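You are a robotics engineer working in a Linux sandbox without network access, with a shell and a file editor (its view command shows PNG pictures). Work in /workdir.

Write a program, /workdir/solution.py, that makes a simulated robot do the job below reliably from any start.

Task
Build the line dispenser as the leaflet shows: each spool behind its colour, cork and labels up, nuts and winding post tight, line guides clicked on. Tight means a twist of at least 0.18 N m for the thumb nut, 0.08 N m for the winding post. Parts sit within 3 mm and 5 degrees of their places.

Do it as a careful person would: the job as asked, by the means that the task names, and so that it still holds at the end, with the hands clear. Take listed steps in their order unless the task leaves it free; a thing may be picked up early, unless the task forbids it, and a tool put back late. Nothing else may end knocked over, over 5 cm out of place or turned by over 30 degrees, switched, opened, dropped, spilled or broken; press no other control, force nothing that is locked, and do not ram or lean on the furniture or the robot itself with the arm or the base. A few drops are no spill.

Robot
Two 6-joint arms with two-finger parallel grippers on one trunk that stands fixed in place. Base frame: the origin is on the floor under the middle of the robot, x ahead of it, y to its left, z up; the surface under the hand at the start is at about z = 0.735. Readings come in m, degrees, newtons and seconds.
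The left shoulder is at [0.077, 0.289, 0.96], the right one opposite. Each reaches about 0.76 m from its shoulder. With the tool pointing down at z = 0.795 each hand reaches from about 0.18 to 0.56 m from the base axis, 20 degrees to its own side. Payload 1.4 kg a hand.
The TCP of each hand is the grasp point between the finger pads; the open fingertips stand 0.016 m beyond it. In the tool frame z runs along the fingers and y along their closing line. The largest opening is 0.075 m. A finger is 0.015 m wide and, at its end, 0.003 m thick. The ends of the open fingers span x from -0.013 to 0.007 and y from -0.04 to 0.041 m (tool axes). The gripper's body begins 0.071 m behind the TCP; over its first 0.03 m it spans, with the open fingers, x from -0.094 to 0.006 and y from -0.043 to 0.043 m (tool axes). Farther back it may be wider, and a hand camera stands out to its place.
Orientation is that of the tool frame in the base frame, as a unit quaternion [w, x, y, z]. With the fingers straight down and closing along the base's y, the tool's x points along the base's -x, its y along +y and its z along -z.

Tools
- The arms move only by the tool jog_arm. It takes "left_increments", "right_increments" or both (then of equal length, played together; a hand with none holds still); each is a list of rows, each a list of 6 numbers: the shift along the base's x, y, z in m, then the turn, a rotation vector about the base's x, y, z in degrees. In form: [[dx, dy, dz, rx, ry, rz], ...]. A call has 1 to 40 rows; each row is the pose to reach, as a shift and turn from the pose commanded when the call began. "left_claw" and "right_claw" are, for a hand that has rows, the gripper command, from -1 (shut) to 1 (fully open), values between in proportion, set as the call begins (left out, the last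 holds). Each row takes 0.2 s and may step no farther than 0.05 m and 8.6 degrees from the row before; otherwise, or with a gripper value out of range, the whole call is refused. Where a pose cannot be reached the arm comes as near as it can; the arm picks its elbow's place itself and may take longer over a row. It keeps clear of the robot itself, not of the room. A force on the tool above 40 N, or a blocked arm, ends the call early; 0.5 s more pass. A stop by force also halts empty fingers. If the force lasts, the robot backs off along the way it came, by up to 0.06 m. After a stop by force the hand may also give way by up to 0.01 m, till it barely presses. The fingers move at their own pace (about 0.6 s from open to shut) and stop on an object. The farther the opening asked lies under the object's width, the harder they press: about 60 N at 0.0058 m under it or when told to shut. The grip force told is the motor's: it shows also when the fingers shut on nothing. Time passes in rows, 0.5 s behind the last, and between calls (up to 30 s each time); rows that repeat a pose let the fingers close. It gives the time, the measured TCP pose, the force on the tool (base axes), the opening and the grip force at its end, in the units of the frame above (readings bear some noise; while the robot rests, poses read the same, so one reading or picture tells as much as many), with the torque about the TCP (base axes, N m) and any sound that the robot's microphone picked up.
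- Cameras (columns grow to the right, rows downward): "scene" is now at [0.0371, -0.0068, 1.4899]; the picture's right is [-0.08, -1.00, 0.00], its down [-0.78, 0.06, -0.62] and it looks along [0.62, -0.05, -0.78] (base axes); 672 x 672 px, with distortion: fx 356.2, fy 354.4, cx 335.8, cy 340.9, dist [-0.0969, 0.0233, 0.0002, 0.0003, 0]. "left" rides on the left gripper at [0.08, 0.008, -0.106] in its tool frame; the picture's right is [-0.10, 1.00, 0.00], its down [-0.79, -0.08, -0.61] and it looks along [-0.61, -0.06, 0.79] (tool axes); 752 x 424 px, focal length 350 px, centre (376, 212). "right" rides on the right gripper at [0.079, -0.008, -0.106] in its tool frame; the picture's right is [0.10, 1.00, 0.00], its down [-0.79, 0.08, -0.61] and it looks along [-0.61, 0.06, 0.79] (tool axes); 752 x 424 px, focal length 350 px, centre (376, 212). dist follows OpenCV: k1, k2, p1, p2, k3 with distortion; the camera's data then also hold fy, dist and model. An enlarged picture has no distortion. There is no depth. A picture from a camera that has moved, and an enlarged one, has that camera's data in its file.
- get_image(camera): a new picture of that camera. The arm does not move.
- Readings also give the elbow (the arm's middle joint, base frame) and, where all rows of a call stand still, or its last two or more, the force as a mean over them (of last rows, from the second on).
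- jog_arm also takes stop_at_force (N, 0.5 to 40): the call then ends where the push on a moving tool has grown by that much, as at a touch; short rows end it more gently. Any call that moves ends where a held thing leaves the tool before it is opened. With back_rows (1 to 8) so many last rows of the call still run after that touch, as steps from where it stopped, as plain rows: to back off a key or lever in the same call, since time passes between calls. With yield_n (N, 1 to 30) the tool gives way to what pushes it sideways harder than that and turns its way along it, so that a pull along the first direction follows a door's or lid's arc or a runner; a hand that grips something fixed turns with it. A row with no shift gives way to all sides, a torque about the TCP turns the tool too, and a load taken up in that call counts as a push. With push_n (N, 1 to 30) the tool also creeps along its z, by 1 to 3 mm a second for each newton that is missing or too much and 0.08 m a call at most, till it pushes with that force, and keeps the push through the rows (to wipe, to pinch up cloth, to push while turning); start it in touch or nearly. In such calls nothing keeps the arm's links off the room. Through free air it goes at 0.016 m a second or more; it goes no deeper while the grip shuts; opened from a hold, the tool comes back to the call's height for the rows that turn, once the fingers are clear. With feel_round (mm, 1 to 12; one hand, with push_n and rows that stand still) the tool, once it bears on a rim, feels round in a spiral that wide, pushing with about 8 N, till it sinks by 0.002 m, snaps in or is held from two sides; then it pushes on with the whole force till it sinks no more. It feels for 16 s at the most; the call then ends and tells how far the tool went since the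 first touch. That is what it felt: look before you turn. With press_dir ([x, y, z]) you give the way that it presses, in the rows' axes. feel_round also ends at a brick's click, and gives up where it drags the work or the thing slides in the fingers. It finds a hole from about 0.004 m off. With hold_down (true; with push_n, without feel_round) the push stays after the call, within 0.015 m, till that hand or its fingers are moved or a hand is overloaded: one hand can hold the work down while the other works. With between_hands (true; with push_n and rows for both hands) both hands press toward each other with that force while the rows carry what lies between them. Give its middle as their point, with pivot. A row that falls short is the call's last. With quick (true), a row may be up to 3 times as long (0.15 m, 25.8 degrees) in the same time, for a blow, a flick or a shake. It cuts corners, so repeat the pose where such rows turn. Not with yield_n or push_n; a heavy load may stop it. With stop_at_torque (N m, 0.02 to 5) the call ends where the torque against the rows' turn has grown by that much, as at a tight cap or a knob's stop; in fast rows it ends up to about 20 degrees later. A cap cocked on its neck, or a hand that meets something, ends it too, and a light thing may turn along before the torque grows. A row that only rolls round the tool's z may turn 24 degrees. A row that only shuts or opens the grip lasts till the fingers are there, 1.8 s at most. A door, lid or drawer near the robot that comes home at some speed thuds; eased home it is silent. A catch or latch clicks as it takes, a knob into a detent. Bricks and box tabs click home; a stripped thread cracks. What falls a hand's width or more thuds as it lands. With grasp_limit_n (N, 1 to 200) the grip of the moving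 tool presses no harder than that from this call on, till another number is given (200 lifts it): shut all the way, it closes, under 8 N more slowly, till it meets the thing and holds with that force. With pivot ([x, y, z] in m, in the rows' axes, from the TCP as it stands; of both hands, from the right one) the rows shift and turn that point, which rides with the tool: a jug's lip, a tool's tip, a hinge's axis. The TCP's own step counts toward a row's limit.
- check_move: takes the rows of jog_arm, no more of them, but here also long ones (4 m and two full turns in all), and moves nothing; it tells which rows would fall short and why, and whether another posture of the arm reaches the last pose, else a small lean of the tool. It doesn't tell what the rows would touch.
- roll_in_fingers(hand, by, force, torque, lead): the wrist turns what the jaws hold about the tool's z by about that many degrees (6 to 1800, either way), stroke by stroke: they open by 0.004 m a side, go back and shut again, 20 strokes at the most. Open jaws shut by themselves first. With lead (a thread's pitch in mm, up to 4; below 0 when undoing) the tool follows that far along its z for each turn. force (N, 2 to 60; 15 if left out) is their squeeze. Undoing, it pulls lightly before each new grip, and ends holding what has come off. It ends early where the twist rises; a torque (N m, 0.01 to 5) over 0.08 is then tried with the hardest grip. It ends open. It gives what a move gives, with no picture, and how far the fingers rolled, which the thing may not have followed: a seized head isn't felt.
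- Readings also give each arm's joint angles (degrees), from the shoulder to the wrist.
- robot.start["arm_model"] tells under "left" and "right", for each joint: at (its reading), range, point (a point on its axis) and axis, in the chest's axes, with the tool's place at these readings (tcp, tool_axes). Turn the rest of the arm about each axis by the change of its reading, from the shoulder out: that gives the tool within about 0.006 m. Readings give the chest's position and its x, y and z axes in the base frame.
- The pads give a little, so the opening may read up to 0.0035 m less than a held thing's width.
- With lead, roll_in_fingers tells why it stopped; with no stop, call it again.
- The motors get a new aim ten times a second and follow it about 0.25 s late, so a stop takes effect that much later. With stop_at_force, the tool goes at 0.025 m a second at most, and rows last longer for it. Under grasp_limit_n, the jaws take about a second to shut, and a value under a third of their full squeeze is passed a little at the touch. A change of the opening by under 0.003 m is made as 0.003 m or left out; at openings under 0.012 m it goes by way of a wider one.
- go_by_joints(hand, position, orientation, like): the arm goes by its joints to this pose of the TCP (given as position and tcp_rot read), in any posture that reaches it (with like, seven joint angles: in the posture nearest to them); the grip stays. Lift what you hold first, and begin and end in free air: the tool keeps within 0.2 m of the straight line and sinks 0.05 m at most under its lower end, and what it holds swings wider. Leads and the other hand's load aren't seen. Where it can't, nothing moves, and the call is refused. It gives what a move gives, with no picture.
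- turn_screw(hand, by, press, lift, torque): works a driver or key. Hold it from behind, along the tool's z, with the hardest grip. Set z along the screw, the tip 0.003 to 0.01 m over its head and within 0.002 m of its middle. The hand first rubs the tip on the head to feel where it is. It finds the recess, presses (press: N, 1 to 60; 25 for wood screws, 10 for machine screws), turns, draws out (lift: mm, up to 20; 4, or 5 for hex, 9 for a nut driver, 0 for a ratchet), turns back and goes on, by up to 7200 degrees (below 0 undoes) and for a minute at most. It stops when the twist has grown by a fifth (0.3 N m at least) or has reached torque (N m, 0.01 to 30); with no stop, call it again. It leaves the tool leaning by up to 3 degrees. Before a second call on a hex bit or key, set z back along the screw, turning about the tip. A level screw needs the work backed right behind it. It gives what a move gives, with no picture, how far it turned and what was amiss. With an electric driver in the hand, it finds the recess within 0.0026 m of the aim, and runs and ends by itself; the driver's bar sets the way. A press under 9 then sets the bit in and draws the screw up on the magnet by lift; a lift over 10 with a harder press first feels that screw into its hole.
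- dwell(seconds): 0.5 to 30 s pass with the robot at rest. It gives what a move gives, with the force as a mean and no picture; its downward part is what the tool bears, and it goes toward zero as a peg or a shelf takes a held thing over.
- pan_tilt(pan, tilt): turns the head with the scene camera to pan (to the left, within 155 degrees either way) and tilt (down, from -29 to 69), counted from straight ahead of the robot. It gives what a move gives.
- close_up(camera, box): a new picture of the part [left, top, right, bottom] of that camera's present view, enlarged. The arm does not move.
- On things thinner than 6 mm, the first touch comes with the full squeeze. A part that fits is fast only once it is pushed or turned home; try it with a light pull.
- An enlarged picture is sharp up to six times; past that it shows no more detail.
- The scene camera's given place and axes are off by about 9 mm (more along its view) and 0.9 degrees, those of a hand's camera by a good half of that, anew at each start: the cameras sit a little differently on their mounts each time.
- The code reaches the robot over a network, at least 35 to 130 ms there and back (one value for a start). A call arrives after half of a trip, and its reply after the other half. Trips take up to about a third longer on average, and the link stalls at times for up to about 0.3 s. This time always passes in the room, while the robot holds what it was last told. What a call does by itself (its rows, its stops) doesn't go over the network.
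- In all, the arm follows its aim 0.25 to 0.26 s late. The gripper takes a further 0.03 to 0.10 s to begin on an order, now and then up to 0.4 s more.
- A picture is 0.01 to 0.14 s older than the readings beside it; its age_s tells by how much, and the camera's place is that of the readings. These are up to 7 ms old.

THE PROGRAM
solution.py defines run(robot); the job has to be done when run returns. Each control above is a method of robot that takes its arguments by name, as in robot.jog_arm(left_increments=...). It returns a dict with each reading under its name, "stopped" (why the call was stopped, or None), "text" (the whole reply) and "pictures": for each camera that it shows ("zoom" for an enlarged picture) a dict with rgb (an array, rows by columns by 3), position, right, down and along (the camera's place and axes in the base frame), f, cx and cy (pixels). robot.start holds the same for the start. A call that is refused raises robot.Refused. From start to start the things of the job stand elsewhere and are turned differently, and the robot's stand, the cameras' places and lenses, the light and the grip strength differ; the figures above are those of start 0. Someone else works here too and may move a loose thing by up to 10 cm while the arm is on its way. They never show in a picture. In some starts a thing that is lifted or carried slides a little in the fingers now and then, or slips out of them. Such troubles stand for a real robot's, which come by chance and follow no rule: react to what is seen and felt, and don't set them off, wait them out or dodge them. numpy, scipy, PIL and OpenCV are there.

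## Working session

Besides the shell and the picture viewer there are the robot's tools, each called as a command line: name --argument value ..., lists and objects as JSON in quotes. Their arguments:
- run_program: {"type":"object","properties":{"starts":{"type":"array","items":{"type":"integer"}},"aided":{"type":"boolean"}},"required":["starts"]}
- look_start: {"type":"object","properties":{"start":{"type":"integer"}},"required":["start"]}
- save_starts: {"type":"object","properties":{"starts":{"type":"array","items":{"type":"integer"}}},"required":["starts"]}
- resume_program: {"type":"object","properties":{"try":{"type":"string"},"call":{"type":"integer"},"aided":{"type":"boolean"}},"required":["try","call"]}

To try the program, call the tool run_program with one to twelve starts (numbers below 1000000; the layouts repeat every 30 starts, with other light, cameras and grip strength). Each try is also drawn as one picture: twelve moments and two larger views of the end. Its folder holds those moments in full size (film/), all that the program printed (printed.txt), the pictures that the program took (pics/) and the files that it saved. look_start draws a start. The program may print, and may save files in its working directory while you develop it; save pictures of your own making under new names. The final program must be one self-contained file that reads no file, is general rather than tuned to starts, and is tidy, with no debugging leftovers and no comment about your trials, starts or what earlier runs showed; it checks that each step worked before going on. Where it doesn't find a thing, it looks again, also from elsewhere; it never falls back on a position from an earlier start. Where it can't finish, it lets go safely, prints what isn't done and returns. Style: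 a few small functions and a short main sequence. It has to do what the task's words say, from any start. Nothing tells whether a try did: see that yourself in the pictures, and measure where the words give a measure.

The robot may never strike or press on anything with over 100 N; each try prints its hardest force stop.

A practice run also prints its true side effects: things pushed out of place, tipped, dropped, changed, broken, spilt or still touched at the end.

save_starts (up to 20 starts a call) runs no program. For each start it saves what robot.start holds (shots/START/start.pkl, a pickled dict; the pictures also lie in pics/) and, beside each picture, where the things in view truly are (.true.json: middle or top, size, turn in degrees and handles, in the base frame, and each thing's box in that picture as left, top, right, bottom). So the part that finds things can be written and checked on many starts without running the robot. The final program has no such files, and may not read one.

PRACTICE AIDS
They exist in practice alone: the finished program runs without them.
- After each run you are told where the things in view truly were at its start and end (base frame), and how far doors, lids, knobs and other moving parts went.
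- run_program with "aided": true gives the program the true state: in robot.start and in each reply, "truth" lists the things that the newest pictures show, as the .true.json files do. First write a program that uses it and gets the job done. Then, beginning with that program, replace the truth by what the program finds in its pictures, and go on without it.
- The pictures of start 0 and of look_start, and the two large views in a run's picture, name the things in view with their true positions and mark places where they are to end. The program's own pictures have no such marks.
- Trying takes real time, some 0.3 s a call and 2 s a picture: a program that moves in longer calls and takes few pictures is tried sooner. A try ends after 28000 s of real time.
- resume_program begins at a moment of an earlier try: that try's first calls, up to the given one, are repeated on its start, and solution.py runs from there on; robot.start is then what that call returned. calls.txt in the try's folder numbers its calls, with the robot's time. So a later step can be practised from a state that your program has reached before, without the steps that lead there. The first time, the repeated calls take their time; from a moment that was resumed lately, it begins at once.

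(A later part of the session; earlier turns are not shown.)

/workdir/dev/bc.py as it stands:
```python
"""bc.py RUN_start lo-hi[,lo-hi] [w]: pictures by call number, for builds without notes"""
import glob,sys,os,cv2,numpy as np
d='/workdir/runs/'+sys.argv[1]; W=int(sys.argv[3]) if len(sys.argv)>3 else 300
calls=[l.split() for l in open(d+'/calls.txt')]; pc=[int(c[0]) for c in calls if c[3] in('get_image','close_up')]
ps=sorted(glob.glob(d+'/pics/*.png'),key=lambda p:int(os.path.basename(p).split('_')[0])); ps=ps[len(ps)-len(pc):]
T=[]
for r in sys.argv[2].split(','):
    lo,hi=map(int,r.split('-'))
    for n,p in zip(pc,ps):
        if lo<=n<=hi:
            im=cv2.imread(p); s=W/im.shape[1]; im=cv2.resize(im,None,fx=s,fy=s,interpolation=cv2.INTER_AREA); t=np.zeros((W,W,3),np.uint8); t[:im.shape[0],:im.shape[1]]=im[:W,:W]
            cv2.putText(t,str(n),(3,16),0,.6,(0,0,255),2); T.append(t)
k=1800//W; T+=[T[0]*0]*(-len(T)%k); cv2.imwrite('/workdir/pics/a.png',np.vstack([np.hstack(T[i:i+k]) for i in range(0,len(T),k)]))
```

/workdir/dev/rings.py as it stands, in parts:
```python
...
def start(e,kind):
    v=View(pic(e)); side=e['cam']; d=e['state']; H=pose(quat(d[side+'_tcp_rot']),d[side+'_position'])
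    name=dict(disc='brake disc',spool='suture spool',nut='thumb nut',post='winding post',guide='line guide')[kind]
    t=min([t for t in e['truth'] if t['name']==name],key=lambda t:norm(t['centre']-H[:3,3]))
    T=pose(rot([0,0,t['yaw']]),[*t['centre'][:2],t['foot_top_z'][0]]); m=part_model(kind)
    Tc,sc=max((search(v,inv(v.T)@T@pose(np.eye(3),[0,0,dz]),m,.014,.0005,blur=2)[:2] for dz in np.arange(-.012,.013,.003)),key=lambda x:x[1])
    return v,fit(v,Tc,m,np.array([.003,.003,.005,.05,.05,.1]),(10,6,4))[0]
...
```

```bash
cd /workdir; sed -n '384,407p' runs/066_start496/calls.txt | awk '{printf "%s:%s:%s ", $1,$2,$4}'; echo; echo; sed -n '190,222p' runs/066_start502/calls.txt | awk '{printf "%s:%s:%s ", $1,$2,$4}'; echo; python dev/bc.py 066_start502 190-221 360; sed -n '1439,1570p;1698,1804p' solution.py
```

```text
384:596.9:close_up 385:596.9:close_up 386:602.5:go_by_joints 387:606.5:jog_arm 388:606.5:get_image 389:608.3:jog_arm 390:610.9:jog_arm 391:610.9:close_up 392:614.0:jog_arm 393:614.0:close_up 394:615.9:jog_arm 395:616.9:jog_arm 396:617.9:jog_arm 397:619.9:jog_arm 398:621.9:jog_arm 399:624.9:jog_arm 400:625.6:jog_arm 401:626.6:jog_arm 402:628.2:jog_arm 403:629.1:jog_arm 404:629.9:go_by_joints 405:633.7:jog_arm 406:633.7:close_up 407:633.8:close_up 

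190:297.6:close_up 191:297.7:close_up 192:302.2:go_by_joints 193:305.8:jog_arm 194:305.9:get_image 195:307.6:jog_arm 196:310.2:jog_arm 197:310.3:close_up 198:313.4:jog_arm 199:313.5:close_up 200:315.4:jog_arm 201:317.6:jog_arm 202:319.6:jog_arm 203:324.8:jog_arm 204:324.9:get_image 205:325.1:close_up 206:326.4:jog_arm 207:327.2:go_by_joints 208:332.5:jog_arm 209:335.1:jog_arm 210:336.7:jog_arm 211:338.3:jog_arm 212:339.4:jog_arm 213:340.4:jog_arm 214:342.0:jog_arm 215:343.0:jog_arm 216:343.8:jog_arm 217:344.6:jog_arm 218:346.2:jog_arm 219:347.2:jog_arm 220:351.0:jog_arm 221:351.1:close_up 222:351.2:close_up 
def seize(arm, part, grip, locate):
    """Closes the hand round a thing whose pose locate measures. Returns that pose."""
    kind = KINDS[part.kind]
    T = first_sight(arm, part.pose @ grip, lambda: locate(part.pose, .035), opening_for(part.kind))
    arm.travel(T @ grip, max(CRUISE - .025, (T @ grip)[2, 3] + kind.height - kind.hold + .02))
    T = hover(arm, lambda T: raised(T @ grip, kind.height - kind.hold + .015), T, locate, .0025)
    for attempt in range(4):
        off = (arm.hand - T @ grip)[:3, 3]
        if attempt > 1 and off[2] > .006:
            raise Miss(f'something is in the way beside the {part.kind}')
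        if abs(off[2]) > .0015 or norm(off) > .003:
            arm.creep(T @ grip)
    arm.shut(kind.squeeze)
    if not .5 * kind.width < arm.width < kind.width + .003:
        raise Miss(f'the {part.kind} is not between the fingers')
    if part.kind == 'guide' and abs(arm.width - girth(part.kind, grip)) > .0025:
        raise Miss('the guide stands crosswise')
    return T


def pick_up(arm, part, grip):
    """Lifts a loose part. Returns how far it stood from where it was expected."""
    T = seize(arm, part, grip, lambda T, span: find_standing(arm, part, T, span))
    arm.load, arm.held = part._replace(pose=T), inv(arm.hand) @ T
    if part.kind not in ROUND:              # the pads turn it square
        arm.held = pose(arm.held[:3, 3], inv(grip)[:3, :3])
    arm.held[1, 3] = 0
    arm.glide(UP * .03)
    return T[:3, 3] - part.pose[:3, 3]


def carry(arm, scene, T):
    """Brings the carried part to T, no higher than it takes to pass over what stands on the way."""
    shape = np.vstack([gripper(arm.width), apply(arm.held, hull(arm.load.kind))])
    things = [part for part in scene.fixtures() + scene.parts if norm((part.pose - arm.load.pose)[:2, 3]) > .03]
    way = [arm.corrected(P) for P in [arm.reading] + arm.route(arm.reading, arm.joints(T @ inv(arm.held)), .03)]
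    way = [pose([max(0, TRUNK - apply(P, shape)[:, 0].min()), 0, 0]) @ P for P in way]
    lifts = maximum_filter1d([headroom(apply(P, shape), things) for P in way], 3)
    lifts[[0, -1]] = np.maximum(lifts[[0, -1]], 0)
    arm.go(*(raised(P, lift) for P, lift in zip(way, lifts)))


def put_down(arm, scene, T):
    """Stands the carried part on the table at T, feeling for the table."""
    kind = arm.load.kind
    carry(arm, scene, raised(T, .025))
    arm.settle(raised(T @ inv(arm.held), .018))
    for _ in range(9):
        before = arm.hand[2, 3]
        arm.shift(-.006 * UP, .002)
        if before - arm.hand[2, 3] < .002:
            break
    arm.let_go(.02, KINDS[kind].height + .02)


def shift_part(arm, scene, part, grip, target):
    off = pick_up(arm, part, grip)
    put_down(arm, scene, pose(off) @ target)
    return off


def turn_up(arm, scene, part, grip, target):
    """Turns a fallen part upright; one that was overturned, only as far as onto its rim."""
    off, kind = shift_part(arm, scene, part, grip, target), fallen(sort_of(part)[0], 90)
    if FALLS[part.kind].tip > 110:
        foot = pose(off) @ target @ lie(part.kind)
        middle = apply(foot, UP * FALLS[kind].middle)
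        scene.memory.examined.append(Part(kind, part.colour, resting(scene.base, middle, heading(foot[:3, 2]))))
    scene.memory.suspect.append(part)
    return off


def push_on(arm, base, spiral):
    """Lowers the lined-up part onto its pin, feeling for the hole if need be. Returns whether it went on."""
    def height():
        return (inv(base) @ arm.hand @ arm.held)[2, 3]

    def in_line():
        return norm((arm.hand - start)[:2, 3]) < .006

    def press(force, farther=0):
        arm.press(raised(start, arm.hand[2, 3] - start[2, 3] - farther), force)

    def goes_home(hardest):
        if height() > kind.pin - .004 and not arm.snapped:
            return False
        if clicks:
            for force in range(8, hardest + 1, 4):
                if not arm.snapped and in_line():
                    press(force)
            return arm.snapped
        for _ in range(3):
            if height() > kind.rest + .002 and in_line():
                press(1, height() - kind.rest)
        return height() < kind.rest + .02 and in_line()

    start, kind, clicks = arm.hand, KINDS[arm.load.kind], arm.load.kind == 'guide'
    arm.shift(UP * (kind.pin - .004 - height()), .003)
    press(3)
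    if goes_home(16):
        return True
    if not in_line():
        return False
    arm.feel_in(18 if clicks else 4, spiral)
    start = arm.hand
    return goes_home(24)


def mount(arm, scene, part, grip, home):
    """Takes a loose part, puts it on its pin and sees that it sits there."""
    kind, arm.clicked = KINDS[part.kind], False
    off = pick_up(arm, part, grip)
    over_pin = raised(home.pose, kind.pin - kind.seat + .006)
    carry(arm, scene, raised(scene.base @ over_pin, .015))
    base = find_base(arm, scene.base, .035)
    find_held(arm)
    for spiral, along in ((4, .0007), (5, .002), (7, -.004)):
        if part.kind == 'guide':            # its place along the pads cannot be seen, so several are tried
            arm.held[0, 3] += along
        base = hover(arm, lambda T: T @ over_pin @ inv(arm.held), base, lambda T, span: find_base(arm, T, span), .001)
        if push_on(arm, base, spiral):
            break
        arm.glide(UP * max(.01, (base @ over_pin - arm.hand @ arm.held)[2, 3] + .01))
        arm.aim_anew()
        find_held(arm)
    else:
        raise Miss(f'the {part.kind} does not go onto its pin')
    arm.let_go(.009, CRUISE - arm.hand[2, 3])
    confirm(arm, scene, home, base)
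    return off


def back_out(arm, scene):
    """After a miss: takes back what is still carried, and gets the open hand clear."""
    with suppress(Miss):
        if arm.load and arm.width > .4 * KINDS[arm.load.kind].width:
            arm.glide(UP * .01)
            arm.aim_anew()
            put_down(arm, scene, arm.load.pose)
    arm.let_go(.02, max(.01, CRUISE - arm.hand[2, 3]))

# ---------------------------------------------------------------- the job

class Job:
    """The two arms, what they have found out, and what is known about the head camera's error."""

    def __init__(self, robot):
        self.robot, self.memory, self.offset = robot, Memory(), np.zeros(3)
        self.arms = [Arm(robot, side, shoulder) for side, shoulder in zip(('left', 'right'), SHOULDERS)]
        self.arms[0].other, self.arms[1].other = self.arms[::-1]
        self.unready, self.right_edge = list(self.arms), 0
        robot.pan_tilt(pan=0, tilt=58)

    def park(self):
        """Swings both arms out of the view; the right one stays over the table, clear of what is beside it."""
        swing = np.degrees(np.arcsin(np.clip((-self.right_edge - .32) / .27, 0, .87)))
        for arm, azimuth, radius in zip(self.arms, (60, -swing), (.26, .22)):
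            T = pose(arm.shoulder + rot(UP * azimuth) @ [radius, 0, -.01], facing(azimuth))
            if norm((arm.aim - arm.corrected(T, -1))[:3]) > .05:
                try:
                    arm.travel(T, CRUISE + .02, opening=.075)
                except Miss:                # the other arm may be in its way
                    arm.other.go(raised(arm.other.hand, .1))
                    arm.aim_anew()
                    raise

    def survey(self, whim):
        """The scene as the head camera shows it with the arms out of the way."""
        self.park()
        wanted = [sort_of(home) for home in homes()[len(self.memory.mounted):]]
        scene = Scene(panorama(self.robot, pose(self.offset)), wanted, self.memory, whim)
        self.right_edge = min(self.right_edge, scene.right_edge)
        return scene

    def make(self, move, scene):
        """Makes a move and learns from it how far off the survey was."""
        arm, *details = move.details
        moved = details[:1] if move.skill in (mount, shift_part, turn_up, rake) else []
        for part in moved:
            self.memory.forget(part)
        arm.sag = np.clip(arm.sag, -.008, .008)         # more than this holds only for a stretched arm
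        try:
            arm.aim_anew()
            self.offset += move.skill(arm, scene, *details) / 2
        except Miss:
            self.memory.suspect += moved
            back_out(arm, scene)
            raise

    def next_move(self, scene, home, unsure, misses):
        """What to do next for this home. unsure: an arm whose mounting went wrong, so the part may be on or not."""
        def by_nearest_arm(T, skill, *details):
            return Move(0, skill, (min(self.arms, key=lambda arm: arm.radius(T)), *details), [], None)

        if self.unready:
            return Move(0, get_ready, [self.unready.pop(0)], [], None)
        if unsure and (home.kind != 'guide' or unsure.clicked):
            return by_nearest_arm(scene.base @ home.pose, inspect, home)
        for part in self.memory.untight:
            return plan_hauling(self.arms, scene) or by_nearest_arm(scene.base @ part.pose, tighten, part)
        for lead in scene.leads:
            return by_nearest_arm(lead.pose, examine, lead)
        if sort_of(home) not in map(sort_of, scene.parts):
            places = [scene.base] + [pose([x, y, TABLE]) for x in (.33, .58) for y in (.3, -.3, 0)]
            return by_nearest_arm(places[misses % 7], search, home, places[misses % 7])
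        return plan(self.arms, scene, home)

    def finish(self, home):
        """Works until this part is mounted and, if it is to be, tight. Returns what stood in the way."""
        misses, unsure = [], None
        for _ in range(90):
            try:
                scene = self.survey(min(3, len(misses) / 2))
                move = self.next_move(scene, home, unsure, len(misses))
                unsure = move.details[0] if move.skill is mount else None
                self.make(move, scene)
                unsure = None
                if home[:2] in [part[:2] for part in self.memory.mounted] and not self.memory.untight:
                    return None
            except (Miss, self.robot.Refused) as miss:
                misses.append(miss)
                if len(misses) == 20:
                    break
                if len(misses) % 3 == 0:
                    self.memory.reconsider()
        return misses[-1] if misses else 'it takes too many moves'


def run(robot):
    job, steps = Job(robot), homes()
    for done, home in enumerate(steps):
        trouble = job.finish(home)
        if trouble:
            print(f'Stopped: {trouble}. Not done:', ', '.join(f'{p.colour} {p.kind}'.strip() for p in steps[done:]))
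            break
    else:
        print('The line dispenser is built.')
    with suppress(Miss, robot.Refused):
        job.park()
```

View /workdir/pics/a.png

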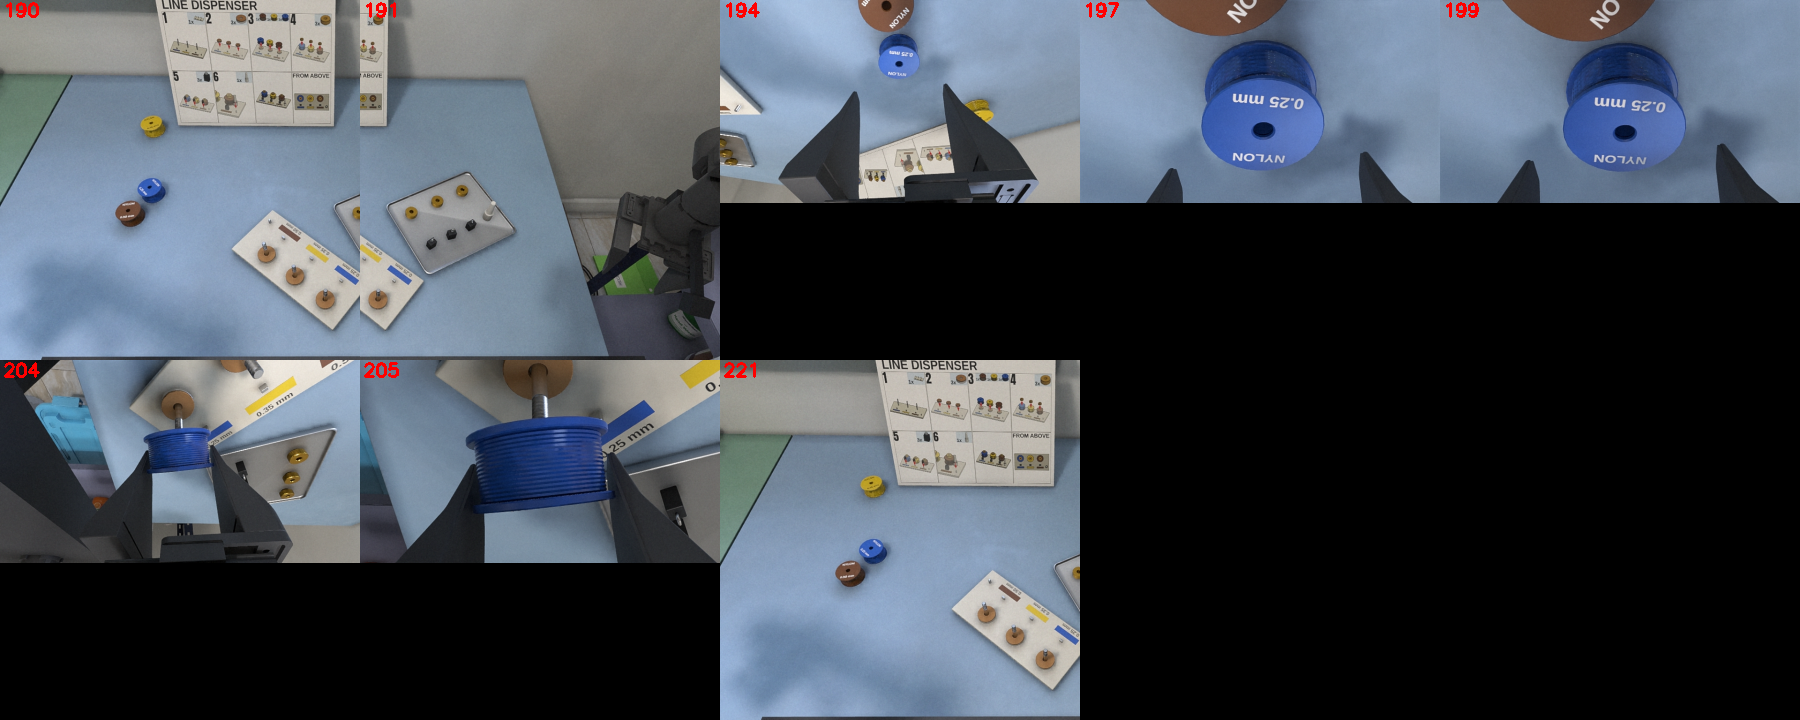

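```bash
cd /workdir; cmp solution.py final_v3.py && cat > solution.py <<'E'
def run(robot):
    print(robot.start.get('stopped'))
    print(robot.start.get('text'))
E
cat solution.py; md5sum final_v3.py runs/066_start496/solution.py
```

```text
def run(robot):
    print(robot.start.get('stopped'))
    print(robot.start.get('text'))
e336851d260215c8be8de0de5a87133e  final_v3.py
e336851d260215c8be8de0de5a87133e  runs/066_start496/solution.py
```

resume_program --try "066_start496" --call 399

```text
start 496: the program ran to its end; ended at 625 s after 0 calls; force stops 0; side effects: none; picture: runs/067_start496/film.png
truly, at the start (base frame, m): dispenser base middle [0.615, 0.057, 0.769], turned -66.0 degrees; brake disc middle [0.675, 0.477, 0.74], turned 145.0 degrees; suture spool middle [0.588, 0.312, 0.749], turned -136.0 degrees; brake disc middle [0.455, 0.302, 0.74], turned -121.0 degrees; suture spool middle [0.624, 0.407, 0.749], turned -90.0 degrees; brake disc middle [0.443, 0.05, 0.74], turned 145.0 degrees; suture spool middle [0.529, 0.419, 0.749], turned -64.0 degrees; thumb nut middle [0.581, -0.224, 0.747], turned 3.0 degrees; line guide middle [0.491, -0.228, 0.755], turned -79.0 degrees; thumb nut middle [0.584, -0.293, 0.747], turned 3.0 degrees; line guide middle [0.494, -0.28, 0.755], turned -99.0 degrees; thumb nut middle [0.588, -0.363, 0.747], turned 3.0 degrees; line guide middle [0.496, -0.332, 0.755], turned -82.0 degrees; winding post middle [0.504, -0.383, 0.77], turned 3.0 degrees; fittings tray middle [0.535, -0.301, 0.74], turned -87.0 degrees
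truly, at the end (base frame, m): dispenser base middle [0.343, 0.054, 0.769], turned -76.0 degrees; brake disc middle [0.387, -0.005, 0.752], turned 144.0 degrees; suture spool middle [0.347, 0.151, 0.771], turned -147.0 degrees; brake disc middle [0.367, 0.073, 0.752], turned -170.0 degrees; suture spool middle [0.571, 0.382, 0.749], turned -99.0 degrees; suture spool middle [0.528, 0.419, 0.749], turned -63.0 degrees; thumb nut middle [0.581, -0.224, 0.747], turned 3.0 degrees; line guide middle [0.491, -0.228, 0.755], turned -79.0 degrees; thumb nut middle [0.584, -0.293, 0.747], turned 3.0 degrees; line guide middle [0.494, -0.28, 0.755], turned -99.0 degrees; thumb nut middle [0.588, -0.363, 0.747], turned 3.0 degrees; line guide middle [0.496, -0.332, 0.755], turned -82.0 degrees; winding post middle [0.504, -0.383, 0.77], turned 3.0 degrees; leaflet middle [0.87, 0.098, 0.868], turned -89.0 degrees
stopped in row 6 (left hand): the held thing left the tool; the commanded pose is now the measured one
time: 624.9
left_position: [0.5383, 0.3706, 0.7995]
left_tcp_rot: [0.188, -0.068, 0.98, 0.006]
left_wrist_force: [0.0, -0.1, 0.0]
left_wrist_torque: [0.03, -0.02, 0.02]
left_width: 0.0
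left_grip_force: 0.1
left_joint angles: [-8.7, 45.1, 0.0, 83.9, 29.3, 89.0, -0.6]
left_elbow: [0.265, 0.331, 1.1459]
right_position: [0.1657, -0.4929, 0.9467]
right_tcp_rot: [-0.011, 0.504, 0.864, 0.01]
right_wrist_force: [-0.2, 0.3, -0.6]
right_wrist_torque: [-0.01, 0.01, -0.01]
right_width: 0.0748
right_grip_force: 0.1
right_joint angles: [-61.4, 0.3, 0.0, 112.2, 69.1, 89.7, -0.9]
right_elbow: [0.0701, -0.3192, 1.2241]
left joints allow a turn about the tool's z of: [120.0, -120.0]
chest position: [0.0001, -0.0, 0.96]
chest axes: [[1.0, 0.0, 0.0], [0.0, 1.0, 0.0], [0.0, 0.0, 1.0]]
head pan, tilt: [-0.1, 58.0]
stopped in row 6 (left hand): the held thing left the tool; the commanded pose is now the measured one
```

```bash
cd /workdir; cp final_v3.py solution.py; cmp solution.py runs/066_start496/solution.py && echo restored
```

```text
restored
```

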